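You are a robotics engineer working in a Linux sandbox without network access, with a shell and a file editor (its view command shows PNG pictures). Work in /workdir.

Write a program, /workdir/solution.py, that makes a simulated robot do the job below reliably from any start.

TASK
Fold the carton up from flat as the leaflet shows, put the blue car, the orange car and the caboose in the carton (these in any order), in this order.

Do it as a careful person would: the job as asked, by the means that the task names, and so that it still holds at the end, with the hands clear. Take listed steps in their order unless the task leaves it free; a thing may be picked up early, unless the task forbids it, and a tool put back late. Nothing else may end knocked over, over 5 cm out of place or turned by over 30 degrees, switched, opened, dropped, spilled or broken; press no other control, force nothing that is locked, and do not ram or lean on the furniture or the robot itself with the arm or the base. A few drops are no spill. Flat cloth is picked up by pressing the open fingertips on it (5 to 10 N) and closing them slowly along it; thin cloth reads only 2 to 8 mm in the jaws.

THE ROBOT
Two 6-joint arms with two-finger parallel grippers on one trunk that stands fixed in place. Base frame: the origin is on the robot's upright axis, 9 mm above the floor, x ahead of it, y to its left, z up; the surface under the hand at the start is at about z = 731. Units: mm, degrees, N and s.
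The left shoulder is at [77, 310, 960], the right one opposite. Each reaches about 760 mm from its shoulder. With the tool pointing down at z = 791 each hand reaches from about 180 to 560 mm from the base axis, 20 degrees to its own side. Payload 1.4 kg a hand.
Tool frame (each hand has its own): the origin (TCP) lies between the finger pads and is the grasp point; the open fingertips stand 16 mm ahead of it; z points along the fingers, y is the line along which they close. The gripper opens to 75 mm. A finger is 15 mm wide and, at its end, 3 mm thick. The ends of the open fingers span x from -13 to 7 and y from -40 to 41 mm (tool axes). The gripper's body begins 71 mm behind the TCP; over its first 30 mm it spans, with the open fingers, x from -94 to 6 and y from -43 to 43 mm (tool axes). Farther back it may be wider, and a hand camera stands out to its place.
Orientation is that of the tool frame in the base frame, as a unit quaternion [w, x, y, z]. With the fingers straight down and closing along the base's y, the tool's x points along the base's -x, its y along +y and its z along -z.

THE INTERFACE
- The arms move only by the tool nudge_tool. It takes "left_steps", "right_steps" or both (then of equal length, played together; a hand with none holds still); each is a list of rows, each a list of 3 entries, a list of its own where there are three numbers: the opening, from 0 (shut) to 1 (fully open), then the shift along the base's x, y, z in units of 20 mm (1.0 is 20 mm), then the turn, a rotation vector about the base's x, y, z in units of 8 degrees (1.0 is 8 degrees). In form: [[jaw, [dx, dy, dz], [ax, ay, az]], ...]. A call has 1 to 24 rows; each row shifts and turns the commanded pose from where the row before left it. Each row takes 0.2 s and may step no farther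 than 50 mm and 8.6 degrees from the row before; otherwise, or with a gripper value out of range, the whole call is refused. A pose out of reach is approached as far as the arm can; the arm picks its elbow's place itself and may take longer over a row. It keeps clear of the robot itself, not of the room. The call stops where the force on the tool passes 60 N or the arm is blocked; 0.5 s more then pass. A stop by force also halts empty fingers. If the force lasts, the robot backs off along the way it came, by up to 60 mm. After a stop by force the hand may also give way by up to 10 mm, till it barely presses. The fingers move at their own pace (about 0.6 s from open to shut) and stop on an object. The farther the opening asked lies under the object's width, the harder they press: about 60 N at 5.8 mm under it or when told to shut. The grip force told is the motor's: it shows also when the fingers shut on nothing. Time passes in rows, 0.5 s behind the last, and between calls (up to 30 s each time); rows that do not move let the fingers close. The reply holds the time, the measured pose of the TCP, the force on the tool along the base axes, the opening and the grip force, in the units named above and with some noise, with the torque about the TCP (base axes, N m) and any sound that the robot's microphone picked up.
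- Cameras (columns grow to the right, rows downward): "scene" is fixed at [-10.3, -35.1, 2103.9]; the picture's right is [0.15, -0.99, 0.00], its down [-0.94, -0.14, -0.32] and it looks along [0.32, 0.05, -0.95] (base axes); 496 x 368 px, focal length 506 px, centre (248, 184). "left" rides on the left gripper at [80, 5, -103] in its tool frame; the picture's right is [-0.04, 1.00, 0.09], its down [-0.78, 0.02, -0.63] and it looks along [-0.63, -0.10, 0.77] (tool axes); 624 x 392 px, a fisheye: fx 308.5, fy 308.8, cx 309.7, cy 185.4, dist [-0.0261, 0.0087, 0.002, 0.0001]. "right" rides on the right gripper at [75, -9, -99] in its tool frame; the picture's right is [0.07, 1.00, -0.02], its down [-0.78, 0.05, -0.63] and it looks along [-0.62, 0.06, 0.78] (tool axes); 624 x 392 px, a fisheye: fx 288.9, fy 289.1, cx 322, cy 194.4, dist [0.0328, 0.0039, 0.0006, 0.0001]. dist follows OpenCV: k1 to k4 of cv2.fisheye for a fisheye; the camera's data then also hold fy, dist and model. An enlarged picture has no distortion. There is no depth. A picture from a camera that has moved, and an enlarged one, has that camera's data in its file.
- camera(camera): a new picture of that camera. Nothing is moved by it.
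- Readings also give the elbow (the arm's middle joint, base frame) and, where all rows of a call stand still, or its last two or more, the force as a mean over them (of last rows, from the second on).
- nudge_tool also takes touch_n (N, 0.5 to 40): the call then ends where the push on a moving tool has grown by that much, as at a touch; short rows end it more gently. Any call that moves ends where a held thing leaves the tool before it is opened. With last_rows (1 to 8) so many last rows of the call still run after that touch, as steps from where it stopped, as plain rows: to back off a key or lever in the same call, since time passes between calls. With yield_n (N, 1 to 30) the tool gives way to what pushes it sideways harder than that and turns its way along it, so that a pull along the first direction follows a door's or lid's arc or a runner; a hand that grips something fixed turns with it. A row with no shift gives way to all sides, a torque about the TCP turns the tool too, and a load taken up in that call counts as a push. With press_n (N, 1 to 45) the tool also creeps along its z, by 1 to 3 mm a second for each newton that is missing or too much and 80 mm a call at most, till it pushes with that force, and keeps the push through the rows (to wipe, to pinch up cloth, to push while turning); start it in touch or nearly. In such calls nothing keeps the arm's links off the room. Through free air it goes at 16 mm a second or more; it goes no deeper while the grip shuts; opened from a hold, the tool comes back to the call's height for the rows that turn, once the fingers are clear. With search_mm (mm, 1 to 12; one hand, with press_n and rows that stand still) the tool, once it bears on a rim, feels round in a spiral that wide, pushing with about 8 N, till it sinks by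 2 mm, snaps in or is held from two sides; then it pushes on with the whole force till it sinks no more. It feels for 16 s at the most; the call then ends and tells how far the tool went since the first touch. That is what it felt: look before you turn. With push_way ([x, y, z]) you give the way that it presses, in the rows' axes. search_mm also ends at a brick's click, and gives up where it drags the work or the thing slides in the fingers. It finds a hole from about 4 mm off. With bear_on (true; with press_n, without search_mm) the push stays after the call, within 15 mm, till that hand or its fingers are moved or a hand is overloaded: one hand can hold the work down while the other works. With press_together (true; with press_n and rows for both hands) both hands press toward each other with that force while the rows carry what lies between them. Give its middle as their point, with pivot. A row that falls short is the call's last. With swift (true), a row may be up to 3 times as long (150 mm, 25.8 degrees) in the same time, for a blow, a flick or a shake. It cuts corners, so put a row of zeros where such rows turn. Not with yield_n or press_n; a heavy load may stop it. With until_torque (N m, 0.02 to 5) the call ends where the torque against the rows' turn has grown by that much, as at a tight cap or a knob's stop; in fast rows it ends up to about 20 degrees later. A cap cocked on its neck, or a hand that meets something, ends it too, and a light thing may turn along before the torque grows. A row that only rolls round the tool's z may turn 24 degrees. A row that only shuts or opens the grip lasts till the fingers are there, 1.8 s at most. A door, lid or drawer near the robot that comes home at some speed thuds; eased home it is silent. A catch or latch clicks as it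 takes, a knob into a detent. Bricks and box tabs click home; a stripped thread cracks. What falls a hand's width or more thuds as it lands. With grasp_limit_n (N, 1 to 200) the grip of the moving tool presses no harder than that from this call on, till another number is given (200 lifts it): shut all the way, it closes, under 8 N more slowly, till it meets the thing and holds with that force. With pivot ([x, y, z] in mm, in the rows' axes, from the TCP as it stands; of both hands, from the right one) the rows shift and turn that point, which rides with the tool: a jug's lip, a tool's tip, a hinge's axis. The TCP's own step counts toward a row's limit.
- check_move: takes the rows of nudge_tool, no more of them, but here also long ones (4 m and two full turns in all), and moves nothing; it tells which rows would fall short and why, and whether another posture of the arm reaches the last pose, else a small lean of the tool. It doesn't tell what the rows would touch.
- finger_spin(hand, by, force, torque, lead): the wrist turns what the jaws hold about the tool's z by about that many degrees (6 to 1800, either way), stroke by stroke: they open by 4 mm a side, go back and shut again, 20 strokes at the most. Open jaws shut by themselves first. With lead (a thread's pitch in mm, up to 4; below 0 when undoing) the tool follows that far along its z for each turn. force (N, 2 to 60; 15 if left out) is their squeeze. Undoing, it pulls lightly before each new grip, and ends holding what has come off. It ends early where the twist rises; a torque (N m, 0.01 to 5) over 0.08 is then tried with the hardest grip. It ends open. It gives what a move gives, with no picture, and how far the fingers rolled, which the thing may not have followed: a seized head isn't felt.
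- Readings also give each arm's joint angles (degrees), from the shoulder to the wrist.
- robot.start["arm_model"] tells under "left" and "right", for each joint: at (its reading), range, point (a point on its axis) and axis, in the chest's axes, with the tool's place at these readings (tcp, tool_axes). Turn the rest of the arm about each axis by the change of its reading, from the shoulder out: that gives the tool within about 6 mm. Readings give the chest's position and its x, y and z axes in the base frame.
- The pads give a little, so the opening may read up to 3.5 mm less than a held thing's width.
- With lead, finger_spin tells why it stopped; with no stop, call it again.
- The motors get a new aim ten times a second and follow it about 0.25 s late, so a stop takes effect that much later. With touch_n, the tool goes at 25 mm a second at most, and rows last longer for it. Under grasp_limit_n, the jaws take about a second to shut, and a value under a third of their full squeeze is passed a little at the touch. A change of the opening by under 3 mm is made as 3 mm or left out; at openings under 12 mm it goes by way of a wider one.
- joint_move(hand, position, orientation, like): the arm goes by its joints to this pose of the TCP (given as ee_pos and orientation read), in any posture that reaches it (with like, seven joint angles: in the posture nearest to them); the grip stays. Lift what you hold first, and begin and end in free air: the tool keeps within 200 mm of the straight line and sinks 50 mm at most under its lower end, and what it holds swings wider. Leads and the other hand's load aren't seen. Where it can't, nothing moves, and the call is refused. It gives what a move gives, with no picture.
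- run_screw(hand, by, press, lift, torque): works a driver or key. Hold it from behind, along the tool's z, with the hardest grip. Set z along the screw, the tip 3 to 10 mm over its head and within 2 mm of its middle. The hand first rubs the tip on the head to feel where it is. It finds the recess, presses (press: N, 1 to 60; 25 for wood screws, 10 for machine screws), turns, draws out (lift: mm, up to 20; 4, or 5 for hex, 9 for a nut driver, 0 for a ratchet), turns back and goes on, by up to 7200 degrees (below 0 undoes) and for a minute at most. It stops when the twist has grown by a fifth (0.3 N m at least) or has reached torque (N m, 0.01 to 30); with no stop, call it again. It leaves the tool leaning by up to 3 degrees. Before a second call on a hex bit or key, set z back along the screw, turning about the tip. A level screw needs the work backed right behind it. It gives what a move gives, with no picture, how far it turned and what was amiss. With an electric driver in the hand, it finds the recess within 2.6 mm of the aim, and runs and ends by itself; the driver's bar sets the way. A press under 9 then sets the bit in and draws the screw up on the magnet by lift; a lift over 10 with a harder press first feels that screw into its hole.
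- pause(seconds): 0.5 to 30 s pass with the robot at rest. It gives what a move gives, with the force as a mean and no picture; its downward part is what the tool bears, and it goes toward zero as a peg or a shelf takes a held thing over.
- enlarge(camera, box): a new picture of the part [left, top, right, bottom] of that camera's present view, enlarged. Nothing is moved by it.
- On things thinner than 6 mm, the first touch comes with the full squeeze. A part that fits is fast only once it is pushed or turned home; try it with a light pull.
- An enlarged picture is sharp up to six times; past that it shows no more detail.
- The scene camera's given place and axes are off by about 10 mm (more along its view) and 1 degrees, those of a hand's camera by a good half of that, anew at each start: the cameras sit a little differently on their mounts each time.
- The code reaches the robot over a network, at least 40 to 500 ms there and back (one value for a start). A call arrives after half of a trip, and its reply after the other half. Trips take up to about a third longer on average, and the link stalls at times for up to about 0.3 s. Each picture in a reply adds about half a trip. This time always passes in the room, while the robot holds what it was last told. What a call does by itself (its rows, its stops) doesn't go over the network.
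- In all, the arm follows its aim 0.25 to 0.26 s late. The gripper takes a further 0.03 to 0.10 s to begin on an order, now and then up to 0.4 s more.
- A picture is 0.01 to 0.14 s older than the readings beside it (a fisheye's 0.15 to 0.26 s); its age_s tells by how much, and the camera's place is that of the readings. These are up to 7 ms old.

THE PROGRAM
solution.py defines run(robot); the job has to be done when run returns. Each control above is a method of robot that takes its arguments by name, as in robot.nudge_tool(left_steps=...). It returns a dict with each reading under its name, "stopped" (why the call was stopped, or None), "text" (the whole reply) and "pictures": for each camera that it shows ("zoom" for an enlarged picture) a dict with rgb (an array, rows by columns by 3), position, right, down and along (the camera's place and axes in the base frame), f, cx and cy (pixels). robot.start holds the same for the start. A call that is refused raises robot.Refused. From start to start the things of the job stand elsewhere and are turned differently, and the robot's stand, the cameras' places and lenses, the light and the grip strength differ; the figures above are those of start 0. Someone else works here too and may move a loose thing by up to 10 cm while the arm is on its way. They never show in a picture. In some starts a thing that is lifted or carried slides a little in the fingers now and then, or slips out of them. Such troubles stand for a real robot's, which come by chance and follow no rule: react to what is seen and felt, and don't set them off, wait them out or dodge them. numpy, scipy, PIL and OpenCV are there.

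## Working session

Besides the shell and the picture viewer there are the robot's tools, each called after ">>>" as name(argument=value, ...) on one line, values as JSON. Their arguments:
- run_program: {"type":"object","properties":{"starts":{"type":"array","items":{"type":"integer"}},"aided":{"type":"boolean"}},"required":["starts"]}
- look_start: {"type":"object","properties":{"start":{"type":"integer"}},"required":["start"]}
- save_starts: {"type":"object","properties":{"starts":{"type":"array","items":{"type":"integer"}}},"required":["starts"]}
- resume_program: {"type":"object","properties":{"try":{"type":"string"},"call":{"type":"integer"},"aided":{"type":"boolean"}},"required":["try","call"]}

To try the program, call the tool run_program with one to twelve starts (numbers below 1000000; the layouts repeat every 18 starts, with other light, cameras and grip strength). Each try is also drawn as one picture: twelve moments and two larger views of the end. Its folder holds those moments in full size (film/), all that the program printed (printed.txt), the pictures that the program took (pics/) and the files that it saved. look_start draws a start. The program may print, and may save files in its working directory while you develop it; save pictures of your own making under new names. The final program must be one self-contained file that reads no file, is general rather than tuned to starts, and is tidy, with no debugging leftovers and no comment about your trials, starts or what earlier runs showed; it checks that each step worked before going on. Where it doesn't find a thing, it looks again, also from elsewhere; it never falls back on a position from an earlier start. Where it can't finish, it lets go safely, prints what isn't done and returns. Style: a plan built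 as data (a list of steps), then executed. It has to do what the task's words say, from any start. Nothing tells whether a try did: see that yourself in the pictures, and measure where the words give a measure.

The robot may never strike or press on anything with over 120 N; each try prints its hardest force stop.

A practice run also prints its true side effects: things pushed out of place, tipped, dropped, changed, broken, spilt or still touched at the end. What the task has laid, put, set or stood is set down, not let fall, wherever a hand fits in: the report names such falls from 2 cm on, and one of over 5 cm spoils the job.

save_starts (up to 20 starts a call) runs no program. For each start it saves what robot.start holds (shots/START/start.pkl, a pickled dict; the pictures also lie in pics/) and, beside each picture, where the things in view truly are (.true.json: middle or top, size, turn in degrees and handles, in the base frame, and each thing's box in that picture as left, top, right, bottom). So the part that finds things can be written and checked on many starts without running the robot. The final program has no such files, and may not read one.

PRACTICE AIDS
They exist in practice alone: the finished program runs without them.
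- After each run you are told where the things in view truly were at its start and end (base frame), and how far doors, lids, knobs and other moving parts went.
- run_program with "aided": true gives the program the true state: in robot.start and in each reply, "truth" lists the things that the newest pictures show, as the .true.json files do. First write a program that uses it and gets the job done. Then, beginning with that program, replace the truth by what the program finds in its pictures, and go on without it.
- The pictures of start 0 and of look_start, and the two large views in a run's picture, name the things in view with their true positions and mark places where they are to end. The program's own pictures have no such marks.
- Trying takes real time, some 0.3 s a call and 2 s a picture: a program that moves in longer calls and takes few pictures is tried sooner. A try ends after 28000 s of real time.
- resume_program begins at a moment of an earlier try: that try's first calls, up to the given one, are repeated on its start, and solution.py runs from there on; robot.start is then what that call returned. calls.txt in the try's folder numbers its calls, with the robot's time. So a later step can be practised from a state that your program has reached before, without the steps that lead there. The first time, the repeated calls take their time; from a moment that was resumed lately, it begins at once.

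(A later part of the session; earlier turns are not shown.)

```bash
cd /workdir && cat src/30_vision.py src/40_carton.py src/50_space.py
```

```text
# ---------------------------------------------------------------- pictures

class View:
    """A picture and the lens that took it."""

    def __init__(self, picture):
        self.rgb = np.asarray(picture["rgb"], np.float32)
        axes = np.column_stack([picture["right"], picture["down"], picture["along"]])
        self.told = pose_of(vec(*picture["position"]), turn(turn_vector(axes)))
        self.pose = self.told
        self.focal = vec(picture["f"], picture.get("fy") or picture["f"])
        self.centre = vec(picture["cx"], picture["cy"])
        self.bulge = vec(*picture["dist"]) if picture.get("model") == "fisheye" else None
        self.size = vec(*self.rgb.shape[1::-1])
        self.hidden = np.zeros(self.rgb.shape[:2], np.uint8)
        self.tint = np.zeros(3, np.float32)
        self.joints = self.mount = None

    def project(self, points, pose=None):
        local = within(self.pose if pose is None else pose, points)
        if self.bulge is None:
            return self.centre + self.focal * local[..., :2] / np.maximum(local[..., 2:], 1)
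        angle = np.arctan2(norm(local[..., :2]), local[..., 2])
        radius = angle * np.polyval(np.r_[self.bulge[::-1], 1], np.minimum(angle, 1.3)**2)
        return self.centre + self.focal * unit(local[..., :2]) * radius[..., None]

    def shows(self, pixels):
        inside = ((pixels > 3) & (pixels < self.size - 4)).all(-1)
        if self.bulge is not None:
            inside &= norm((pixels - self.centre) / self.focal) < 0.98
        return inside & (sample(self.hidden, pixels, cv2.INTER_NEAREST) == 0)

    def hide(self, points, margin):
        """Marks the outline of a convex body as not showing what lies behind it."""
        hull = cv2.convexHull(np.clip(self.project(points), -3000, 3000).astype(np.int32))
        cv2.fillConvexPoly(self.hidden, hull, 1)
        cv2.polylines(self.hidden, [hull], True, 1, 2 * margin + 1)

    def take_white(self, points):
        """Takes the picture's colour cast from points that lie on plain card."""
        pixels = self.project(points)
        colours = np.log(sample(self.rgb, pixels)[self.shows(pixels)] + 6)
        if len(colours) > 10:
            palest = colours[colours.min(1) >= np.median(colours.min(1))]
            self.tint = np.median(palest - palest.mean(1, keepdims=True), 0)

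    def paleness(self, blur):
        """High on card; low on the mat, the table, the cars and the robot's hands."""
        return cv2.GaussianBlur(np.log(self.rgb.min(2) + 20), (0, 0), blur)


def sample(image, pixels, method=cv2.INTER_LINEAR):
    grid = pixels.reshape(-1, pixels.shape[-2], 2).astype(np.float32)
    values = cv2.remap(image, grid, None, method, borderMode=cv2.BORDER_REPLICATE)
    return values.reshape(pixels.shape[:-1] + image.shape[2:])


def edge_frames(view, points, tangents, pose=None):
    """Pixels of edge points, with the edge's direction and its right-hand normal there."""
    pixels = view.project(points, pose)
    along = unit(view.project(points + tangents, pose) - pixels)
    return pixels, along, along[..., ::-1] * (-1, 1)


def snap_to_edges(view, points, tangents, pose, reach):
    """Where pale turns to dark within reach pixels of each outline point."""
    blur = np.clip(reach / 7, 0.7, 2)
    pixels, along, normals = edge_frames(view, points, tangents, pose)
    steps = np.arange(-reach - 1, reach + 1.01, 0.25)
    lines = pixels[:, None] + steps[:, None] * normals[:, None]
    pale = view.paleness(blur)
    profile = np.mean([sample(pale, lines + k * along[:, None], cv2.INTER_CUBIC) for k in (-1.5, 0, 1.5)], 0)
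    drop = profile[:, :-8] - profile[:, 8:]
    best = drop.argmax(1)
    found = pixels + steps[best + 4, None] * normals
    good = (drop.max(1) > 0.1 / blur) & (best > 0) & (best < drop.shape[1] - 1)
    return found, normals, good & view.shows(pixels) & view.shows(found)


def fit_camera(view, points, tangents, pose, reaches):
    """The camera's pose that lays an outline on the picture's edges, its covariance and the share that fits."""
    change = np.zeros(6)
    for reach in reaches:
        found, normals, good = snap_to_edges(view, points, tangents, nudged(pose, change), reach)

        def misses(trial):
            off = (view.project(points[good], nudged(pose, trial)) - found[good]) * normals[good]
            return np.r_[off.sum(1), trial / (50, 50, 50, 15, 15, 15)]

        fit = least_squares(misses, change, loss="cauchy", f_scale=max(0.4, reach / 5))
        change = fit.x
    pose = nudged(pose, change)
    share = (np.abs(fit.fun[:-6]) < 1).sum() / max(view.shows(view.project(points, pose)).sum(), 100)
    return pose, np.linalg.inv(fit.jac.T @ fit.jac + 1e-6 * np.eye(6)), share


def find_fingertips(views, expected):
    """Pixels of the two open fingertips: the peaks of what stays dark in all pictures of a hand."""
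    pale = np.max([view.rgb.min(2) / np.percentile(view.rgb.min(2), 92) for view in views], 0)
    tips, half, zoom = [], 32, 4
    for pixel in expected:
        steps = np.arange(-half, half, 1 / zoom)
        patch = sample(cv2.GaussianBlur(pale, (0, 0), 0.6), pixel + np.dstack(np.meshgrid(steps, steps)))
        dark = patch < (np.percentile(patch, 0.5) + np.percentile(patch, 60)) / 2
        _, labels = cv2.connectedComponents(dark.astype(np.uint8))
        rooted = labels[-1][labels[-1] > 0]
        if not len(rooted):
            return None
        rows, columns = np.nonzero(labels == np.bincount(rooted).argmax())
        peak = rows < rows.min() + 2.5 * zoom
        if rows.min() == 0 or np.ptp(columns[peak]) > 14 * zoom:
            return None
        tips.append(pixel - half + vec(columns[peak].mean(), rows.min()) / zoom)
    return np.array(tips)


def greenness(view):
    """About 1 on the cutting mat and 0 elsewhere."""
    red, green, blue = np.moveaxis(np.log(cv2.GaussianBlur(view.rgb, (0, 0), 1) + 6) - view.tint, -1, 0)
    return np.clip((green - red - 0.08) / 0.14, 0, 1) * (green > blue - 0.08)


def match_outline(views, images, frame, outline, span, yaws, cell):
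    """The level pose near a frame at which the images are high inside an outline and low around it."""
    edge = int((norm(outline).max() + 8 * cell) / cell)
    half = edge + int(span / cell)
    x, y = np.meshgrid(*[np.arange(-half, half + 1) * cell] * 2)
    ground = carry(frame, np.dstack([x, y, 0 * x]))
    total = np.zeros(x.shape, np.float32)
    for view, image in zip(views, images):
        pixels = view.project(ground)
        seen = view.shows(pixels).astype(np.float32)
        flat = sample(image.astype(np.float32), pixels) * seen
        around = cv2.GaussianBlur(flat, (0, 0), 3) / (cv2.GaussianBlur(seen, (0, 0), 3) + 1e-3)
        total += np.tanh((flat - around) * 6) * seen
    found = []
    for yaw in yaws:
        shape = np.zeros((2 * edge + 1,) * 2, np.uint8)
        corners = outline @ turn(Z, yaw)[:2, :2].T / cell + edge
        cv2.fillPoly(shape, [np.round(corners * 16).astype(np.int32)], 255, cv2.LINE_AA, 4)
        shape = shape.astype(np.float32)
        shape -= cv2.GaussianBlur(shape, (0, 0), 3)
        _, score, _, place = cv2.minMaxLoc(cv2.matchTemplate(total, shape / np.abs(shape).sum(), cv2.TM_CCORR))
        found.append((score, *((vec(*place) + edge - half) * cell), 0, yaw))
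    score, *place = max(found)
    return frame @ level_pose(*place), score


# ---------------------------------------------------------------- the carton

CARD = 3.0
WALL_HINGE, WALL_EDGE = 81.5, 142.6
EAR_HINGE = 107.3
SIDE_HINGE, TOP_HINGE, INNER_HINGE, SIDE_EDGE = 110.8, 171.9, 178.5, 236.9
WALL_HEIGHT = WALL_EDGE - WALL_HINGE
UPRIGHT = 87.0
BOARD_HALF = vec(155, 400)
BOARD_THICKNESS = 9.0

# A panel is named by its kind and by the signs of x and y where it lies on the blank.
Panel = namedtuple("Panel", "kind x y")
FLOOR = Panel("floor", 0, 0)
WALLS = [Panel("wall", x, 0) for x in (-1, 1)]
EARS = [Panel("ear", x, y) for y in (1, -1) for x in (-1, 1)]
OUTERS = [Panel("outer", 0, y) for y in (-1, 1)]
INNERS = [Panel("inner", 0, y) for y in (1, -1)]
OUTLINES = {
    "floor": [(81.5, -110.8), (81.5, 110.8), (-81.5, 110.8), (-81.5, -110.8)],
    "wall": [(81.5, -107.3), (142.6, -107.3), (142.6, 107.3), (81.5, 107.3)],
    "ear": [(140.3, 107.3), (136.9, 159), (125, 184.3), (89, 184.3), (85, 180), (85, 107.3)],
    "outer": [(83, 110.8), (83, 171.9), (-83, 171.9), (-83, 110.8)],
    "inner": [(79.1, 178.5), (75.8, 236.9), (-75.8, 236.9), (-79.1, 178.5)],
}
# Cut edges of a quarter of the flat blank, with the card on their left.
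CUT_EDGES = [
    ((142.6, 0), (142.6, 105)), ((140.1, 112), (137.1, 156)), ((135.5, 162), (126.4, 181)),
    ((122, 184.3), (91, 184.3)), ((79.1, 178), (75.9, 234)), ((74, 236.9), (61, 236.9)),
    ((24, 236.9), (0, 236.9)), ((28, 106.7), (58, 106.7)), ((58, 101.9), (28, 101.9))]


def along(start, end, spacing):
    count = max(1, round(norm(end - start) / spacing))
    return start + np.outer((np.arange(count) + 0.5) / count, end - start)


def blank_outline():
    """Points on the upper cut edges of the flat blank, and the edges' directions there."""
    points, tangents = [], []
    for (start, end), x, y in product(CUT_EDGES, (1, -1), (1, -1)):
        start, end = vec(*start, CARD) * (x, y, 1), vec(*end, CARD) * (x, y, 1)
        points.append(along(start, end, 5))
        tangents.append(np.tile(unit(end - start) * x * y, (len(points[-1]), 1)))
    return np.vstack(points), np.vstack(tangents)


def blank_shape():
    quarter = vec((142.6, 107.3), (136.9, 159), (125, 184.3), (79, 184.3), (75.8, 236.9))
    half = np.vstack([quarter, quarter[::-1] * (-1, 1)])
    return np.vstack([half, -half])


def hinged(outward, distance, angle):
    """Folds what lies beyond a crease upwards."""
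    pivot = outward * distance + CARD / 2 * Z
    rotation = turn(np.cross(outward, Z), angle)
    return pose_of(pivot - rotation @ pivot, rotation)


def panel_pose(panel, folds):
    """Takes a panel from its place on the flat blank to where the folds put it."""
    x, y = panel.x * X, panel.y * Y
    if panel.kind == "wall":
        return hinged(x, WALL_HINGE, folds[panel])
    if panel.kind == "ear":
        return panel_pose(Panel("wall", panel.x, 0), folds) @ hinged(y, EAR_HINGE, folds[panel])
    if panel.kind == "outer":
        return hinged(y, SIDE_HINGE, folds[panel])
    if panel.kind == "inner":
        roll = hinged(y, TOP_HINGE, folds[panel] / 2) @ hinged(y, INNER_HINGE, folds[panel] / 2)
        return panel_pose(Panel("outer", 0, panel.y), folds) @ roll
    return np.eye(4)


def flat_corners(panel, height=CARD / 2):
    return np.array([(x * (panel.x or 1), y * (panel.y or 1), height) for x, y in OUTLINES[panel.kind]])


def rim_points(panels, folds):
    """Points along the rims of panels, in the carton's frame."""
    rims = []
    for panel in panels:
        corners = carry(panel_pose(panel, folds), flat_corners(panel))
        rims += [along(start, end, 9) for start, end in zip(corners, corners[1:])]
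    return np.vstack(rims)


def facing(panel):
    """The carton's frame turned so that x leads from this wall towards the middle."""
    return level_pose(0, 0, 0, np.degrees(np.arctan2(-panel.y, -panel.x)))


def sprung_back(angle):
    """Where a crease comes to rest after it was bent this far."""
    return max(0.0, 0.53 * angle - 2.5)


def crease_torque(angle, rest, length):
    """N mm that bend a crease of this length from its rest to the angle."""
    return 0.021 * length * (angle - max(rest, sprung_back(angle)))


# ---------------------------------------------------------------- room to move

Car = namedtuple("Car", "pose size")
BEAM = vec(-200, -440, 0), vec(165, 440, 861)
TRUNK = vec(-200, -190, 0), vec(70, 190, 2000)
FINGER_COUNT = 2 * len(FINGER_BALLS)
HAND_COUNT = FINGER_COUNT + len(HAND_BALLS)
HEADROOM = 65.0


class Space:
    """What is known of the things on the table, and how much room they leave the arms."""

    def __init__(self, carton, board):
        self.carton, self.board = carton, board
        self.folds = {panel: 0.0 for panel in WALLS + EARS + OUTERS + INNERS}
        self.cars = {}

    def standing(self, without=()):
        """Points on the rims of the panels that have left the mat."""
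        points = rim_points([panel for panel in self.folds if panel not in without], self.folds)
        return carry(self.carton, points[points[:, 2] > 20])

    def margins(self, hand, ways, card=()):
        """For each waypoint the mm left before a joint's end, the robot's body, the room, a car or the card."""
        jaws = [w.jaw for w in ways]
        gaps = []
        for posture in hand.postures(ways)[1:]:
            centres, radii = arm_balls(posture, jaws, hand.side)
            gaps.append(np.degrees(np.minimum(posture - JOINT_LOW, JOINT_HIGH - posture)) * (3, 3, 1, 3, 3, 3))
            gaps += [box_distance(centres, *box) - radii for box in (BEAM, TRUNK)]
        for side in (1, -1):
            gaps.append((norm(centres - SHOULDER * (1, side, 1)) - radii - 75)[:, :HAND_COUNT + 2])
        x, y, z = np.moveaxis(within(self.board, centres), -1, 0)
        leaflet = np.maximum(np.maximum((178 - x) * cos(30) + z * sin(30), z - 285), np.abs(y) - 270)
        gaps += [leaflet - radii, 545 - np.abs(y) - radii, (z - radii - 5)[:, FINGER_COUNT:]]
        for car in self.cars.values():
            gaps.append(box_distance(within(car.pose, centres), -car.size / 2, car.size / 2) - radii)
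        if len(card):
            nearest = cdist(centres[:, :HAND_COUNT].reshape(-1, 3), card).min(1)
            gaps.append(nearest.reshape(len(ways), -1) - radii[:HAND_COUNT])
        return np.min([gap.min(1) for gap in gaps], 0)

    def rank(self, options, card=(), enough=15.0):
        """The options that have room, best first: their cost grows as the room gets tight."""
        ranked = []
        for hand in {option.hand for option in options}:
            own = [option for option in options if option.hand is hand]
            margins = self.margins(hand, [w for option in own for w in option.ways], card)
            least = np.minimum.reduceat(margins, np.cumsum([0] + [len(option.ways) for option in own[:-1]]))
            ranked += [option._replace(cost=option.cost + 40 * max(0, 1 - room / enough)**2)
                       for option, room in zip(own, least) if room > 0]
        return sorted(ranked, key=lambda option: option.cost)

    def raised(self, hand, low):
        """Waypoints at travelling height over the given one, drawn aside as far as the reach needs; best first."""
        top = max([self.board[2, 3] + 60, *self.standing()[:, 2]])
        rise = max(0.0, top + HEADROOM - low.pose[2, 3])
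        inward = unit((SHOULDER * (1, hand.side, 1) - low.pose[:3, 3]) * (1, 1, 0))
        options = []
        for pull, away, tip in product((0, 20, -20, 45, -45, 80, 120), (0, 50), (0, 10, 20, 35)):
            shift = rise * Z + pull * inward + away * hand.side * Y
            pose = nudged(low.pose, np.r_[shift, tip * np.cross(Z, inward)])
            options.append(Option(abs(pull) / 2 + away / 6 + tip, hand, [Way(pose, low.jaw)]))
        return [option.ways[0] for option in self.rank(options)]


# One way of doing a thing: what speaks against it, who does it, its waypoints, and what else was chosen.
Option = namedtuple("Option", "cost hand ways choice", defaults=[None])


def cost_of(option):
    return option.cost


def best(options):
    if not options:
        raise NoRoom("the hands have no room for it")
    return min(options, key=cost_of)


def swept(hand, ways):
    """Balls that fill the arm at these waypoints, where it is commanded to be and where it is."""
    centres, radii = arm_balls(np.vstack(hand.postures(ways)[1:]), [w.jaw for w in ways] * 2, hand.side)
    return centres.reshape(2, -1, 3), np.tile(radii, len(ways))


def ball_gaps(first, second):
    """The room to spare between each ball of one arm and the other arm."""
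    return np.min([(cdist(a, b) - second[1]).min(1) for a, b in zip(first[0], second[0])], 0) - first[1] - 12


def gap_between(first, second):
    return ball_gaps(first, second).min()


def joint_path(hand, first, last):
    """Waypoints along the straight line between two postures."""
    ends = hand.solve([first, last])[0]
    count = int(np.degrees(np.abs(ends[1] - ends[0]).max()) / 12) + 2
    return [Way(hand.true_pose(joints), last.jaw) for joints in np.linspace(*ends, count)[1:-1]] + [last]


def line_path(first, last, spacing=35):
    change = change_between(first.pose, last.pose)
    shares = np.linspace(0, 1, int(norm(change[:3]) / spacing) + 2)[1:]
    return [Way(nudged(first.pose, change * share), last.jaw) for share in shares]


class Mover:
    """Takes the hands from place to place through free air."""

    def __init__(self, rig, space):
        self.rig, self.space = rig, space

    def route(self, hand, goal, other=None):
        """Up, across and down to the goal, past the other hand if that is to stay; None if there is no way."""
        space = self.space
        card, balls = space.standing(), other and swept(other, [other.here])
        detours = [[]] + [[Way(pose_of(vec(x, hand.side * y, 960), downward()), goal.jaw)]
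                          for y, x in product((120, 220, 320), (360, 300))]
        for detour, start, end in product(detours, space.raised(hand, hand.here)[:2], space.raised(hand, goal)[:2]):
            stops = [start, *detour, end]
            across = [w for pair in zip(stops, stops[1:]) for w in joint_path(hand, *pair)]
            path = line_path(hand.here, start) + across + line_path(end, goal)
            if space.margins(hand, across, card).min() > -3 and not (other and gap_between(swept(hand, path), balls) < -4):
                return path
        return None

    def make_room(self, hand, balls):
        """Takes the hand out of the way of the other arm's balls, if it is in their way."""
        if gap_between(swept(hand, [hand.here]), balls) > 10:
            return
        rests = [Option(-y / 10 + abs(x - 270) / 10, hand, [Way(pose_of(vec(x, hand.side * y, 950), downward()), hand.jaw)])
                 for x, y in product((230, 270, 320), range(180, 501, 20))]
        for rest in self.space.rank(rests)[:12]:
            if gap_between(swept(hand, rest.ways), balls) > 0:
                if path := self.route(hand, rest.ways[0], self.rig.other(hand)):
                    return self.rig.move(hand, *path)
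        raise Trouble("the %s hand can't get out of the way" % hand.name)

    def travel(self, hand, ways, other_stays=False):
        """Goes to the first waypoint, with the other hand clear of the way there and of those that follow."""
        other = self.rig.other(hand)
        path = self.route(hand, ways[0], other if other_stays else None)
        if not path:
            raise Trouble("no free way for the %s hand" % hand.name)
        if not other_stays:
            self.make_room(other, swept(hand, path + ways))
        self.rig.move(hand, *path)
```

```bash
cd /workdir && cat src/60_eyes.py dev/dbg.py dev/t1.py; cat tools/mkstate.py
```

```text
# ---------------------------------------------------------------- looking

TABLE_MIDDLE = level_pose(400, 50, 750, 0)
FINGERTIPS = vec((6.8, 39.8, 15.7), (6.8, -39.8, 15.7))
# A camera's pose in the frame of the flat blank, as fitted to one of its pictures.
Sighting = namedtuple("Sighting", "view pose covariance")


def sight_blank(view, guess, span, yaws):
    image = 0.4 * (view.paleness(0.7) - greenness(view))
    carton, _ = match_outline([view], [image], guess, blank_shape(), span, yaws, 5)
    reaches = (4, 3, 2) if view.bulge is None else (14, 10, 6, 3, 2)
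    pose, covariance, share = fit_camera(view, *blank_outline(), np.linalg.inv(carton) @ view.pose, reaches)
    return Sighting(view, pose, covariance) if share > (0.5 if view.bulge is None else 0.75) else None


class Eyes:
    """Finds the things, and learns from the flat blank how far each arm's readings are off."""

    def __init__(self, rig, space, mover):
        self.rig, self.space, self.mover = rig, space, mover
        self.random = np.random.default_rng(0)
        self.lenses = {hand: rig.hand_view(hand) for hand in rig.hands}
        self.views = []

    def viewpoints(self, hand, targets, distances=(220, 340)):
        """Poses from which the hand's camera sees much of the target points."""
        lens, options = self.lenses[hand], []
        for _ in range(500):
            yaw, ahead, left, distance, right, up = self.random.uniform(
                (-100, -25, -25, distances[0], -0.5, 0), (100, 35, 25, distances[1], 0.5, 0.5))
            pose = pose_of(np.zeros(3), downward(yaw, ahead, left))
            pose[:3, 3] = targets.mean(0) - carry(pose @ lens.mount, distance * unit(vec(right, -up, 1)))
            camera = pose @ lens.mount
            if pose[2, 3] < self.space.board[2, 3] + 70:
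                continue
            lines = np.linspace(targets, camera[:3, 3], 8)
            free = (box_distance(lines, *BEAM) > -10).all(0)
            share = (lens.shows(lens.project(targets, camera)) & free).mean()
            steepness = unit(camera[:3, 3] - targets.mean(0))[2]
            options.append(Option(100 * (1 - share) + 60 * (1 - steepness), hand, [Way(pose, FULL_JAW)], share))
        return self.space.rank(options, self.space.standing(), enough=50)

    def look_from(self, option):
        self.mover.travel(option.hand, option.ways)
        self.rig.move(option.hand, *option.ways * 2)
        return self.rig.hand_view(option.hand)

    def find_board(self, views):
        plain = carry(self.space.carton, np.array(list(product(range(-100, 101, 20), range(-140, 141, 20), [CARD]))))
        for view in views:
            view.take_white(plain)
        mat, images = vec((1, 1), (-1, 1), (-1, -1), (1, -1)) * (BOARD_HALF - 5), list(map(greenness, views))
        rough, _ = match_outline(views, images, self.space.carton, mat, 110, np.arange(-30, 31, 1.5), 5)
        self.space.board, _ = match_outline(views, images, rough, mat, 30, np.arange(-2, 2.1, 0.4), 2.5)

    def calibrate(self, sightings):
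        """Fits the blank's place and both arms' errors to the sightings of each hand."""
        tips = {}
        for hand, own in sightings.items():
            if len(own) > 1:
                views = [sighting.view for sighting in own]
                tips[hand] = find_fingertips(views, views[0].project(FINGERTIPS, views[0].mount))

        def misses(values):
            to_blank, result = np.linalg.inv(level_pose(*values[:4])), []
            for hand, errors in zip(self.rig.hands, np.split(values[4:], 2)):
                result.append((errors - Hand.USUAL_ERRORS) / Hand.ERROR_SPREAD)
                for view, pose, covariance in sightings[hand]:
                    spread = np.linalg.cholesky(covariance + np.diag([0.6] * 3 + [0.15] * 3)**2)
                    result.append(np.linalg.solve(spread, change_between(pose, to_blank @ hand.camera_pose(view, errors))))
                if tips.get(hand) is not None:
                    seen = view.project(FINGERTIPS, nudged(view.mount, errors[Hand.MOUNT]))
                    result.append(2 * (seen - tips[hand]).ravel())
            return np.concatenate(result)

        place = np.r_[self.space.carton[:3, 3], yaw_of(self.space.carton)]
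        values = least_squares(misses, np.r_[place, self.rig.left.errors, self.rig.right.errors]).x
        self.space.carton = level_pose(*values[:4])
        self.rig.left.errors, self.rig.right.errors = np.split(values[4:], 2)

    def survey(self):
        sightings = {hand: [] for hand in self.rig.hands}
        scene = sight_blank(self.rig.scene_view(), TABLE_MIDDLE, 230, np.arange(-48, 49, 3))
        for hand, view in self.lenses.items():
            sightings[hand] += filter(None, [sight_blank(view, TABLE_MIDDLE, 230, np.arange(-48, 49, 3))])

        def update():
            self.calibrate(sightings)
            every = [s for own in sightings.values() for s in own] + [scene] * (scene is not None)
            for sighting in every:
                sighting.view.pose = self.space.carton @ sighting.pose
            self.views = [sighting.view for sighting in every]
            self.find_board(self.views)

        update()
        for hand in self.rig.hands:
            options = self.viewpoints(hand, carry(self.space.carton, blank_outline()[0][::6]))[:60]
            postures = hand.solve([option.ways[0] for option in options])[0]
            visited = [self.lenses[hand].joints]
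            while len(sightings[hand]) < 6 and len(visited) < 10:
                novelty = cdist(postures, visited, w=(3, 3, 3, 2, 2, 0.5)).min(1)
                pick = np.argmax(60 * novelty - [option.cost for option in options])
                visited.append(postures[pick])
                view = self.look_from(options[pick])
                sightings[hand] += filter(None, [sight_blank(view, self.space.carton, 130, np.arange(-21, 22, 3))])
        update()


import pickle,time,zlib
np.set_printoptions(suppress=True,precision=1,linewidth=200)
class Spy:
    def __init__(s,r): s.r=r; s.start=r.start; s.Refused=r.Refused; s.T={}; s.n=0; s.note(r.start); s.seen=set(); s.pics=[]; s.t=0
    def note(s,r):
        for t in r.get('truth',[]): s.T[t['name']]=t
        s.t=r.get('time_s',0) or getattr(s,'t',0)
    def __getattr__(s,k):
        def f(**kw):
            r=getattr(s.r,k)(**kw); s.note(r); s.n+=1
            if k=='nudge_tool':
                for l in r['text'].split('\n'):
                    if not l.startswith(('time_s','stops so far','left_','right_','chest','left joints allow','right joints allow','hardest')): print('  !',s.n,l[:170])
            if k in('camera','enlarge') and 'space' in G:
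                rig,space=G['rig'],G['space']
                pickle.dump(dict(n=s.n,cam=kw['camera'],pic=list(r['pictures'].values())[0],T=s.T,shift=G['shift'],hands=[(h.errors,h.reading,h.width,h.jaw) for h in rig.hands],
                    carton=space.carton,board=space.board,folds={tuple(k):v for k,v in space.folds.items()},tag=G.get('tag')),open('view_%03d.pkl'%s.n,'wb'))
            return r
        return f
G={}
def tpose(t,top=0): return level_pose(*t['centre'][:2],t['foot_top_z'][top],t['yaw']+90)
def tfolds(T=None):
    T=T or G['spy'].T; g=lambda n:T.get('carton '+n,{}).get('now',0); S={1:'left ',-1:'right '}; F={-1:'front ',1:'back '}
    f={p:g(F[p.x]+'wall') for p in WALLS}; f.update({p:g(S[p.y]+F[p.x]+'ear') for p in EARS}); f.update({p:g(S[p.y]+'outer wall') for p in OUTERS})
    f.update({p:g(S[p.y]+'wall top')+g(S[p.y]+'inner wall') for p in INNERS}); return f
def angles():
    T=G['spy'].T; c=T.get('carton')
    now={''.join(w[0] for w in n.split()[1:]):round(t['now']) for n,t in sorted(T.items()) if n.startswith('carton') and 'now' in t}
    if c: now['c']=(*map(int,c['centre']),int(c['yaw']))
    ang=' '.join('%s=%s'%(k,v) for k,v in now.items() if v!=G.get('now',{}).get(k,0)); G['now']=now
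    return ang
def DBG(tag,hand,frame,inner,goal=None):
    R=frame[:3,:3].T@hand.pose[:3,:3]
    p=within(frame,carry(hand.pose,pad(R,hand.width,inner)))
    if goal is not None: p=frame[:3,:3].T@(hand.pose[:3,3]-goal.pose[:3,3])
    if 'hook' in G and tag[0]=='w': G['hook']()
    print(G['spy'].n,tag,hand.name[0],p,'w%.0f g%.0f'%(hand.width,hand.squeeze),'F',(frame[:3,:3].T@hand.force).round().astype(int),'H%.0f'%G['rig'].other(hand).force[2],angles())
def SPLIT(w,n=0): k=G.get('split',99) if not n or G.get('split',99)==99 else n; return [(a,min(len(w),a+k)) for a in range(0,len(w),k)]
def zoom(rig,P,mm=150):
    v=G['scene']; u=v.project(P); h=mm*v.focal[0]/norm(P-v.pose[:3,3])
    rig.robot.enlarge(camera='scene',box=[max(0,u[0]-h*1.35),max(0,u[1]-h),min(496,u[0]+h*1.35),min(368,u[1]+h)])
def tcars(space):
    T=G['spy'].T; d=G['shift']
    for n in('blue car','orange car','caboose'):
        if n in T: space.cars[n]=Car(d@level_pose(*T[n]['centre'],T[n]['yaw']),vec(*T[n]['size']))
def tcarton(space):
    p=G['shift']@tpose(G['spy'].T['carton']); p[2,3]=space.carton[2,3]; space.carton=p
def save(rig,space,eyes):
    pickle.dump(dict(n=G['spy'].n,T=G['spy'].T,hands=[(h.errors,h.command,h.jaw) for h in rig.hands],carton=space.carton,board=space.board,folds={tuple(k):v for k,v in space.folds.items()},shift=G['shift']),open('state_%d.pkl'%G['spy'].n,'wb'))
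def boot(robot,state=None):
    G['spy']=spy=Spy(robot); rig=Rig(spy); space=Space(TABLE_MIDDLE,TABLE_MIDDLE); mover=Mover(rig,space); eyes=Eyes(rig,space,mover); G['scene']=rig.scene_view()
    if state:
        s=pickle.loads(state); spy.T={**s['T'],**spy.T}; spy.n+=s['n']; space.carton,space.board,G['shift']=s['carton'],s['board'],s['shift']; space.folds={Panel(*k):v for k,v in s['folds'].items()}
        for h,v in zip(rig.hands,s['hands']): h.errors,h.command,h.jaw=v
    else:
        eyes.survey(); d=change_between(tpose(spy.T['carton']),space.carton); G['shift']=space.carton@np.linalg.inv(tpose(spy.T['carton']))
        print('carton',d,'board',change_between(tpose(spy.T['stock box kit board'],1),space.board)-d)
    G['rig'],G['space']=rig,space
    tcars(space); save(rig,space,eyes)
    return rig,space,mover,eyes,Folder(rig,space,mover,eyes)
def hzoom(rig,eyes,hand,P,h=60):
    v=eyes.lenses[hand]; u=v.project(P,hand.pose@nudged(v.mount,hand.errors[Hand.MOUNT])); u=np.clip(u,h,v.size-h)
    rig.robot.enlarge(camera=hand.name,box=[u[0]-h,u[1]-h,u[0]+h,u[1]+h])
_arrive=Folder.arrive
def arrive(self,o,planned,**k):
    P=np.linalg.inv(planned)@o.ways[1].pose; print('  ->',o.hand.name[0],'cost %.0f'%o.cost,carry(P,TIP).round(),'z',(P[:2,2]*57).round(),'x',P[:2,0].round(1))
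    return _arrive(self,o,planned,**k)
Folder.arrive=arrive
def _confirm(self,hand):
    self.rig.hand_view(hand); tcarton(self.space)
Eyes.confirm_carton=_confirm
def run(robot):
    rig,space,mover,eyes,f=boot(robot,globals().get("STATE"))
    def look():
        G['tag']='look'
        for h in rig.hands:
            up=space.raised(h,h.here)
            if up: rig.move(h,*line_path(h.here,up[0]))
        for h in rig.hands: rig.hand_view(h)
        rig.scene_view(); tcarton(space); space.folds.update(tfolds()); tcars(space); save(rig,space,eyes); G['tag']=None
        print(G['spy'].n,'t%.0f'%G['spy'].t,'LOOK',[round(v) for v in space.folds.values()],angles())
    for items,act,least,split,extra in((WALLS,f.raise_wall,50,16,3),(EARS,f.tuck_ear,62,12,3),(OUTERS,f.raise_side,17,7,2),(INNERS,f.roll_side,170,4,0)):
        G['split']=split
        for k in range(len(items)+extra+1):
            todo=[p for p in items if space.folds[p]<least]
            if not todo: break
            if k-(len(items)-len(todo))>extra: return
            for p in todo:
                print('==',p)
                try: act(p); break
                except NoRoom: print('noroom')
                except Trouble as e: print('TROUBLE',e); break
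            else: return
            look()
        else: return
import sys,glob,os
p=sys.argv[1]
if not p.endswith('.pkl'):
    fs=glob.glob('runs/%s*/state_*.pkl'%p); n=lambda f:int(f.split('_')[-1][:-4]); lim=int(sys.argv[2]) if len(sys.argv)>2 else 1e9
    p=max([f for f in fs if n(f)<=lim],key=n); print(p)
d=open(p,'rb').read(); open('dev/state.py','w').write('STATE=%r\n'%d)
```

```bash
cd /workdir && cat src/70_folding.py
```

```text
# ---------------------------------------------------------------- folding

HOLD_FORCE = 40.0
CARD_GRIP = 30.0
LIFTED = 18.0


def pad(rotation, jaw, inner):
    """The lowest point of the pad that lies towards (inner = 1) or away from (-1) the frame's +x."""
    return TIP + vec(-5.5 * np.tanh(8 * rotation[2, 0]), inner * np.sign(rotation[0, 1]) * jaw / 2, 0)


def across_crease(yaw, lean, tilt=0.0):
    """Jaws closing along the frame's x, leaning along the crease, the hand tilted inwards over it."""
    return turn(Y, tilt) @ turn(X, lean) @ downward(yaw)


def ray(angle):
    """Along a panel that has been folded this far, in the frame that faces it."""
    return vec(-cos(angle), 0, sin(angle))


def with_ears(wall):
    return [wall] + [ear for ear in EARS if ear.x == wall.x]


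def side_flap(panel):
    return [Panel("outer", 0, panel.y), Panel("inner", 0, panel.y)]


def whole_side(panel):
    return side_flap(panel) + [ear for ear in EARS if ear.y == panel.y]


def flap_edge(y, upright, roll):
    """The side flap's free edge, with the outer wall so far up and the inner wall so far rolled."""
    return (vec(-SIDE_HINGE, y, CARD / 2) + WALL_HEIGHT * ray(upright) + (INNER_HINGE - TOP_HINGE) * ray(upright + roll / 2)
            + (SIDE_EDGE - INNER_HINGE) * ray(upright + roll) - CARD / 2 * ray(upright + roll + 90))


def on_flap(frame, y, rotation, shape, jaw, inner, depth):
    """A fingertip pushing the side flap on, so far below the flap's edge."""
    heading, steepest = sum(shape), np.degrees(np.arctan2(-rotation[2, 2], rotation[0, 2]))
    push = np.interp(heading, (0, 40, 90, 160, 225, 245), (0.5, 1.5, 2.2, 3.2, 3.2, 0))
    force = push * ray(np.interp(heading, (0, 90, 160, 225, 270), (90, 180, 230, 285, 360)))
    force -= np.interp(heading, (20, 60), (3, 0)) * ray(shape[0] + shape[1] / 2)
    at = pad(rotation, jaw + np.interp(heading, (90, 180), (10, 0)) * (inner > 0), inner)
    return way(frame, flap_edge(y, *shape) - depth * ray(max(heading, steepest)), rotation, jaw, at, force)


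def arc(frame, crease, length, rotation, angles, jaws, deepest=17.0):
    """The outer pad carries a wall round its crease; at first it lifts the edge by friction."""
    start, steepest = angles[0], np.degrees(np.arctan2(-rotation[2, 2], rotation[0, 2]))
    ways = []
    for angle, before in zip(angles, np.r_[start, angles]):
        jaw = np.interp(angle, (30, 90), jaws)
        depth = np.interp(angle, (35, 75), (min(deepest, WALL_HEIGHT * sin(start) + 1), deepest))
        point = crease + WALL_HEIGHT * ray(angle) - depth * ray(max(angle, steepest))
        point -= CARD / 2 * sin(angle) * X
        bend = crease_torque(angle, start, length) / (WALL_HEIGHT - deepest * (angle > steepest))
        force = bend * ray(angle + 90) - np.interp(angle, (20, 60), (5, 1)) * ray(angle)
        ways.append(way(frame, point, rotation, jaw, pad(rotation, jaw, -1), force * (angle >= before)))
    return ways


def splinted(frame, y, yaw, lean, upright, heading, jaw, push):
    """The jaws round the side flap down to just past its top crease, so that only this crease can bend."""
    rotation = across_crease(yaw, lean, heading - 90)
    point = vec(-SIDE_HINGE, y, CARD / 2) + (WALL_HEIGHT - 5) * ray(upright)
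    return way(frame, point, rotation, jaw, pad(rotation, 0, 1), push * ray(upright + 90))


def run_up(frame, first, gap):
    """Comes down outside an edge, so as to meet it from the side."""
    outside = shifted(first, -gap * frame[:3, 0])
    return [shifted(outside, 30 * Z - 8 * frame[:3, 0]), pushing(outside, TIP, -3 * Z)]


class Moves:
    """Works out the ways in which the hands could bend each crease, best first."""

    def __init__(self, rig, space):
        self.rig, self.space = rig, space

    def stances(self, places, tilts):
        """Hands, places along a crease and turns of the tool to choose from."""
        return product(self.rig.hands, places, (90, -90), range(-40, 41, 10), tilts)

    def pinches(self, wall, span=67.0):
        """The open fingers stand astride a flat wall, from its edge to past its crease, and tilt."""
        space, options = self.space, []
        frame = space.carton @ facing(wall)
        for hand, y, yaw, lean, angle in self.stances(range(-90, 91, 30), (32, 36)):
            rotation = across_crease(yaw, lean, -2.5)
            pin = pad(rotation, FULL_JAW, 1)
            landed = way(frame, vec(span - FULL_JAW - WALL_EDGE, y, 0), rotation, FULL_JAW, pad(rotation, FULL_JAW, -1))
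            tilted = way(frame, within(frame, carry(landed.pose, pin)), turn(Y, angle) @ rotation, span, pin, -HOLD_FORCE * Z)
            rim = BOARD_HALF[0] - abs(within(space.board, carry(frame, vec(-WALL_EDGE, y, 0)))[0])
            cost = abs(lean) / 2 + abs(y) / 15 + np.interp(rim, (-25, -8, 8, 18), (15, 60, 60, 0)) + 36 - angle
            options.append(Option(cost, hand, [shifted(landed, 25 * Z), landed, tilted], angle))
        return space.rank(options, space.standing([wall]))

    def wall_sweeps(self, wall):
        """A pad takes the lifted edge and sweeps the wall far past upright, since it springs back."""
        space, options = self.space, []
        frame, start = space.carton @ facing(wall), space.folds[wall]
        angles = np.r_[start, np.linspace(start, 152, 13), 152, 125, 95, 60]
        for hand, y, yaw, lean, tilt in self.stances((-90, -60, -30, 0, 30, 60, 90), (-20, -10, 0)):
            ways = arc(frame, vec(-WALL_HINGE, y, CARD / 2), 2 * EAR_HINGE, across_crease(yaw, lean, tilt), angles, (75, 34))
            ways = run_up(frame, ways[0], 12) + ways + [shifted(ways[-1], 35 * Z)]
            options.append(Option(abs(lean) / 2 + (tilt + 20) / 2 + abs(y) / 20, hand, ways))
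        moving = [rim_points(with_ears(wall), {**space.folds, wall: angle}) for angle in range(105, 151, 15)]
        return self.with_pin(space.rank(options, space.standing(with_ears(wall))), moving)

    def ear_sweeps(self, ear, farthest=158):
        """The shut fingers sweep an ear in and on, so that it springs back to nearly square."""
        space, wall, options = self.space, Panel("wall", ear.x, 0), []
        start, leaning, touch = space.folds[ear], min(space.folds[wall], 70), vec(ear.x * 118, ear.y * 153, CARD / 2)
        angles = np.r_[start - 22, np.linspace(start, farthest, 11), 115, 80, 50]
        stages = [{ear: angle, wall: np.interp(angle, (100, farthest), (leaning, 54))} for angle in angles]
        plates = [space.carton @ panel_pose(ear, folds) for folds in stages]
        pushes = [0] + [crease_torque(angle, start, 56) / 46 + 0.5 for angle in angles[1:-3]] + [0] * 3
        ridges = np.vstack([along(tip, root, 2) for tip, root in FINGER_RIDGES])
        ridges = np.vstack([ridges, ridges * (1, -1, 1)]) - TIP
        for yaw, ahead, left in product(range(-120, 121, 30), (-20, -10, 0, 12, 24, 36), (-24, -12, 0, 12, 24)):
            rotation = space.carton[:3, :3] @ downward(yaw, ahead, left)
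            ways, overhang = [], []
            for plate, push in zip(plates, pushes):
                local = plate[:3, :3].T @ rotation
                finger = ridges @ local.T
                lead = finger[finger[:, 0] * ear.x < 20, 2].max()
                ways.append(way(plate, touch - (lead + CARD / 2) * Z, local, 0, force=push * Z))
                overhang.append(lead)
            ways = [shifted(ways[0], 35 * Z), *ways, shifted(ways[-1], 35 * Z)]
            cost = np.hypot(ahead, left) / 3 + max(overhang[4:]) / 2 + overhang[-4]
            options += [Option(cost, hand, ways) for hand in self.rig.hands]
        moving = [rim_points([ear], folds) for folds in stages[-8:-3:2]]
        return self.with_pin(space.rank(options, space.standing([ear]), enough=8), moving)

    def side_sweeps(self, outer):
        """A pad takes the side flap's lifted edge and raises the flap as a whole.

        The jaws then break the top crease, which would otherwise stay stiff and keep the tabs
        out of their slots, and stand the outer wall upright.
        """
        space, flap, options = self.space, side_flap(outer), []
        frame, start = space.carton @ facing(outer), np.clip([space.folds[panel] for panel in flap], (7, 0), (15, 60))
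        below = np.clip(flap_edge(0, *start)[2], 0, 30)
        for hand, y, yaw, lean, tilt in self.stances((-10, 0, 10), (-30, -20, -10)):
            rotation, ways = across_crease(yaw, lean, tilt), []
            for angle in np.r_[start[0], np.linspace(start[0], 62, 9)]:
                jaw, depth = [np.interp(angle, (25, 62), ends) for ends in ((FULL_JAW, 40), (below, 62))]
                ways.append(on_flap(frame, y, rotation, (angle, start[1]), jaw, -1, depth))
            ways += [splinted(frame, y, yaw, lean, *stage) for stage in (
                (76, 70, 14, 1), *[(70, 70, 0, 0)] * 5, (58, 80, 0, -4), (45, 90, 0, -7), (30, 100, 0, -7),
                *[(15, 106, 0, -8)] * 2, (45, 100, 0, 0), (75, 98, 0, 3), (91, 96, 0, 4),
                (70, 85, 0, 1), (48, 78, 0, 0), (48, 78, 30, 0))]
            ways = run_up(frame, ways[0], 16) + ways + [shifted(ways[-1], -80 * ways[-1].pose[:3, 2])]
            options.append(Option(abs(lean) / 2 + abs(tilt + 25) / 2 + abs(y) / 6, hand, ways))
        moving = [rim_points(flap, dict(zip(flap, (92, 5))))]
        return self.team(space.rank(options, space.standing(whole_side(outer))), lambda hand: self.clamps(hand, WALLS, moving))

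    def rolls(self, inner):
        """One finger rolls the inner wall over and down, and the other backs the outer wall.

        The ear of a wall that leans out would prop the inner wall up, so the other hand holds
        one wall upright till the inner wall lies over its ear, and then the other wall.
        """
        space, flap, options = self.space, side_flap(inner), []
        frame, start = space.carton @ facing(inner), vec(*[space.folds[panel] for panel in flap])
        lying = 55
        for hand, y, yaw, lean, tilt in self.stances((-25, 0, 25), (-20, -10)):
            rotation = across_crease(yaw, lean, tilt)
            over = [on_flap(frame, y, rotation, shape, 14, 1, 33) for shape in np.linspace(np.minimum(start, (18, lying)), (90, lying), 7)]
            outside = shifted(over[0], -28 * frame[:3, 0])
            over = [shifted(outside, 40 * Z), outside, *over]
            over += [on_flap(frame, y, rotation, (90, lying + more), jaw, 1, 33) for more, jaw in ((2, 40), (4, 62), (8, 62))]
            down = []
            for roll in np.linspace(lying + 15, 145, 8):
                reach, slant = np.interp(roll, (70, 145), (26, 44)), np.interp(roll, (120, 145), (tilt, -8))
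                jaw = (10 + reach * sin(roll)) / cos(slant) + np.interp(roll, (70, 95), (16, 2))
                down.append(on_flap(frame, y, across_crease(yaw, lean, slant), (90, roll), jaw, 1, 58 - reach))
            for jaw, slant, z in ((36, 2, 23), (37, 7, 12), (32, 7, 12), (27, 7, 15), (22, 6, 18), (17, 4, 22), (13, 0, 27)):
                rotation, behind = across_crease(yaw, lean, slant), SIDE_HINGE + CARD / 2 + 45 * sin(slant)
                down += [way(frame, vec(-behind, y, z), rotation, jaw, pad(rotation, jaw, -1))] * 2
            options.append(Option(abs(lean) / 2 + (tilt + 20) / 2 + abs(y) / 5, hand, over + down, len(over)))
        moving = [rim_points(flap, dict(zip(flap, (95, roll)))) for roll in range(40, 160, 20)]
        turns = [WALLS] if min(space.folds[wall] for wall in WALLS) > 82 else [[wall] for wall in WALLS]
        kinds = [lambda hand, walls=walls: self.clamps(hand, walls, moving) for walls in turns]
        return self.team(space.rank(options, space.standing(whole_side(inner)), enough=8), *kinds)

    def in_the_way(self, moving, without=()):
        return np.vstack([self.space.standing(without), carry(self.space.carton, np.vstack(moving))])

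    def pins(self, hand, moving):
        """The shut fingers press the floor down, clear of the card that is to move."""
        options = []
        for x, y, yaw, ahead, left in product(
                (-40, -15, 15, 40), (-25, 0, 25, 50, 75), (-60, -30, 0, 30, 60), (-10, 0, 12, 24, 36), (0, 12, 24, 36)):
            rotation = downward(yaw, ahead, -hand.side * left)
            pressed = way(self.space.carton, vec(x, hand.side * y, CARD), rotation, 0, force=-HOLD_FORCE * Z)
            options.append(Option(np.hypot(ahead, left) / 2 + np.hypot(x, y) / 10 + abs(yaw) / 30, hand, [pressed]))
        return [option._replace(ways=[shifted(option.ways[0], rise * Z) for rise in (12, 0)] + option.ways)
                for option in self.space.rank(options, self.in_the_way(moving), enough=10)]

    def clamps(self, hand, walls, moving):
        """The fingers close round one of the walls, which sets it upright, and press the floor down at its foot."""
        ranked = []
        for wall in walls:
            frame, out, options = self.space.carton @ facing(wall), 38 * cos(self.space.folds[wall]), []
            for y, yaw, lean in product(range(-75, 76, 15), (90, -90), range(-40, 41, 10)):
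                rotation = across_crease(yaw, lean)
                ways = [way(frame, vec(-WALL_HINGE - share * out, y, z), rotation, jaw, pad(rotation, 0, 1)) for share, z, jaw in (
                    (0.8, 80, 65), (0.8, 14, 65), (1, 14, 14 + out), (0.5, 14, 9 + out / 2), (0, 14, 5), (0, 12, 5), (0, CARD, 5))]
                options.append(Option(abs(lean) / 2 + abs(y) / 20, hand, ways + [pushing(ways[-1], TIP, -22 * Z)], wall))
            ranked += self.space.rank(options, self.in_the_way(moving, [wall] + OUTERS + INNERS), enough=10)
        return ranked

    def with_pin(self, options, moving):
        return self.team(options, lambda hand: self.pins(hand, moving))

    def team(self, options, *kinds):
        """The best of the options that leaves the other hand room for a hold of each kind, and those holds."""
        holds, teams = {}, []
        for work in options[:60]:
            if teams and work.cost > best(teams).cost - 5 * len(kinds):
                break
            if work.hand not in holds:
                holds[work.hand] = [kind(self.rig.other(work.hand)) for kind in kinds]
            chosen = [partner(work, own) for own in holds[work.hand]]
            if all(chosen):
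                teams.append(Option(work.cost + sum(map(cost_of, chosen)), None, None, (work, *chosen)))
        return best(teams).choice


def partner(work, holds):
    """The hold that best keeps out of the working arm's way and keeps the carton from spinning."""
    if not holds:
        return None
    places, forces = np.array([(w.pose[:3, 3], w.wrench[:3]) for w in work.ways]).swapaxes(0, 1)
    levers = places - np.array([hold.ways[-1].pose[None, :3, 3] for hold in holds])
    costs = np.abs(np.cross(levers, forces)[..., 2]).max(1) / 50 + list(map(cost_of, holds))
    balls, fitting = swept(work.hand, work.ways[::2]), []
    for batch in np.array_split(np.argsort(costs), len(holds) // 30 + 1):
        if fitting and best(fitting).cost < costs[batch[0]]:
            break
        held = swept(holds[0].hand, [holds[k].ways[end] for k in batch for end in (0, -1)])
        gaps = ball_gaps(held, balls).reshape(len(batch), -1).min(1)
        fitting += [holds[k]._replace(cost=costs[k] + max(0, 12 - gap)) for k, gap in zip(batch, gaps) if gap > 0]
    return min(fitting, key=cost_of, default=None)


class Folder:
    """Bends the carton's creases."""

    def __init__(self, rig, space, mover, eyes):
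        self.rig, self.space, self.mover, self.eyes = rig, space, mover, eyes
        self.moves = Moves(rig, space)

    def arrive(self, option, planned, other_stays=False):
        """Goes to an option's first waypoint, and moves the option to where that hand then sees the carton."""
        def updated():
            correction = self.space.carton @ np.linalg.inv(planned)
            return [w._replace(pose=correction @ w.pose) for w in option.ways]

        self.mover.travel(option.hand, updated(), other_stays)
        self.eyes.confirm_carton(option.hand)
        self.rig.settle(option.hand, updated()[0])
        return option._replace(ways=updated())

    def lift_edge(self, wall):
        """Prises a flat wall's edge up, far enough for a pad to take it; tells whether that worked."""
        space, planned, pinch = self.space, self.space.carton, best(self.moves.pinches(wall))
        while space.folds[wall] < LIFTED:
            if not self.prise(self.arrive(pinch, planned), space.carton @ facing(wall)):
                return False
            space.folds[wall] = sprung_back(space.folds[wall] + pinch.choice - 2)
        return True

    def prise(self, pinch, frame):
        """One fingertip pins the card while the other squeezes the panel's edge, and the hand tilts."""
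        rig, (_, hand, (_, landed, tilted), angle) = self.rig, pinch
        shut = tilted.jaw - 21

        def pressing(waypoint, hook_force, tilt=0.0):
            rotation, force = frame[:3, :3].T @ waypoint.pose[:3, :3], 10 * sin(tilt) * frame[:3, 0] - HOLD_FORCE * Z
            pinned = pushing(waypoint._replace(jaw=shut), pad(rotation, tilted.jaw, 1), force)
            return pushing(pinned, pad(rotation, tilted.jaw, -1), hook_force * Z)

        rig.move(hand, landed, pushing(landed, TIP, -18 * Z), step=4)
        astride = shifted(hand.here, 0.4 * (landed.jaw - tilted.jaw) * frame[:3, 0])
        rig.move(hand, pressing(astride, -5)._replace(jaw=landed.jaw), *[pressing(astride, f) for f in (-5, -4, -3, -2, -2)],
                 grasp_limit_n=10)
        DBG('close', hand, frame, -1)
        rotation = frame[:3, :3].T @ hand.pose[:3, :3]
        pin = pad(rotation, hand.width + 3, 1)
        pivot = within(frame, carry(hand.pose, pin))
        tilting = [pressing(way(frame, pivot, turn(Y, tilt) @ rotation, shut, pin), 3, tilt)
                   for tilt in np.r_[1, np.linspace(3, angle, 7)]]
        rig.move(hand, *tilting)
        DBG('tilt', hand, frame, -1)
        held = shut + 2 < hand.width < landed.jaw - 3
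        free = shifted(tilting[-1], (6 - pivot[2]) * Z)._replace(jaw=landed.jaw)
        rig.move(hand, free, free, shifted(free, 30 * Z), grasp_limit_n=CARD_GRIP)
        DBG('rel', hand, frame, -1)
        return held

    def take_hold(self, hold):
        """Lands the holding hand and presses from where it has come to rest; gives the hold as it was taken."""
        hand = hold.hand
        self.rig.move(hand, *hold.ways[1:-1], pushing(hold.ways[-2], TIP, -10 * Z), step=10)
        landed = [hand.here, pushing(hand.here, TIP, hold.ways[-1].wrench[:3])]
        self.rig.move(hand, landed[1], step=10)
        DBG('hold', hand, self.space.carton, 0, hold.ways[-1])
        if hold.choice:
            self.space.folds[hold.choice] = UPRIGHT
        return hold._replace(ways=hold.ways[:-1] + landed)

    def let_go(self, hold):
        loose = shifted(hold.ways[-3], 8 * Z)
        self.rig.move(hold.hand, hold.ways[-2], loose, loose._replace(jaw=hold.ways[0].jaw), hold.ways[0], step=20)

    def against(self, hold, worker, ways, squeeze=CARD_GRIP):
        """Plays the worker's waypoints while the holder pushes the other way."""
        counter = [pushing(hold.ways[-1], TIP, -0.7 * w.wrench[:3] * (1, 1, 0)) for w in ways]
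        for a, b in SPLIT(ways):
            self.rig.play({worker: ways[a:b], hold.hand: counter[a:b]}, step=9, grasp_limit_n=squeeze)
            DBG('w%d' % b, worker, self.space.carton, 0, ways[b - 1])

    def take_places(self, work, hold):
        """One hand takes its hold, and the other comes to the start of its work."""
        planned = self.space.carton
        hold = self.take_hold(self.arrive(hold, planned))
        return self.arrive(work, planned, other_stays=True), hold

    def sweep(self, work, hold):
        work, hold = self.take_places(work, hold)
        self.against(hold, work.hand, work.ways)
        self.let_go(hold)

    def raise_wall(self, wall):
        if self.space.folds[wall] >= LIFTED or self.lift_edge(wall):
            self.sweep(*self.moves.wall_sweeps(wall))
            self.space.folds[wall] = sprung_back(137)

    def tuck_ear(self, ear):
        self.sweep(*self.moves.ear_sweeps(ear))
        self.space.folds[ear] = sprung_back(150)

    def raise_side(self, outer):
        """The holding hand tips the carton up for a moment, so that a fingertip gets under the flat flap."""
        rig, (work, hold) = self.rig, self.take_places(*self.moves.side_sweeps(outer))
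        gripped = hold.ways[-3]._replace(jaw=0)
        if self.space.folds[outer] < 15:
            rig.move(hold.hand, *[gripped] * 4, shifted(gripped, 32 * Z), step=10, grasp_limit_n=CARD_GRIP)
        DBG('hoist', hold.hand, self.space.carton, 0)
        rig.move(work.hand, *work.ways[1:3], step=9)
        DBG('under', work.hand, self.space.carton, 0, work.ways[2])
        rig.move(hold.hand, gripped, hold.ways[-1], step=10)
        DBG('down', hold.hand, self.space.carton, 0)
        self.against(hold, work.hand, work.ways[3:])
        self.let_go(hold)
        self.space.folds.update(zip(side_flap(outer), (sprung_back(105), 25)))

    def roll_side(self, inner):
        planned = self.space.carton
        work, hold, *further = self.moves.rolls(inner)
        work, hold = self.take_places(work, hold)
        self.against(hold, work.hand, work.ways[:work.choice])
        self.space.folds.update(zip(whole_side(inner), (90, 62, 90, 90)))
        for second in further:
            self.let_go(hold)
            hold = self.take_hold(self.arrive(second, planned, other_stays=True))
        self.against(hold, work.hand, work.ways[work.choice:], squeeze=12)
        self.seat_tabs(work.hand, work.ways[-1], inner)
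        self.let_go(hold)

    def seat_tabs(self, hand, astride, inner):
        """The pads take the doubled wall lightly and wipe down it, which drags the tabs into their slots."""
        rig, clicks, crease = self.rig, self.rig.clicks, (self.space.carton @ facing(inner))[:3, 1]

        def lowered(depth, tilt, jaw):
            shift = -depth * Z - np.cross(crease, Z) * 25 * sin(tilt)
            return Way(nudged(astride.pose, np.r_[shift, tilt * crease]), jaw)

        for squeeze in (8, 10, 10, 13, 13, 16, 19):
            last = rig.clicks > clicks
            rig.move(hand, *[lowered(0, 0, 0)] * 4, lowered(10, 0, 0), lowered(17, -6, 0), lowered(23, -7, 0),
                     step=3, grasp_limit_n=squeeze)
            DBG('seat', hand, self.space.carton, 0)
            rig.move(hand, hand.here, hand.here)
            rig.move(hand, *[lowered(14, 5, 17)] * 2, lowered(0, 0, 14), step=4, grasp_limit_n=6)
            DBG('up', hand, self.space.carton, 0)
            if last:
                break
        rig.move(hand, lowered(0, 0, 26), lowered(0, 0, 26), lowered(-60, 0, 26), step=25, grasp_limit_n=CARD_GRIP)
        DBG('off', hand, self.space.carton, 0)
        locked = rig.clicks > clicks
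        self.space.folds.update(zip(side_flap(inner), (90, 180) if locked else (55, 100)))
```

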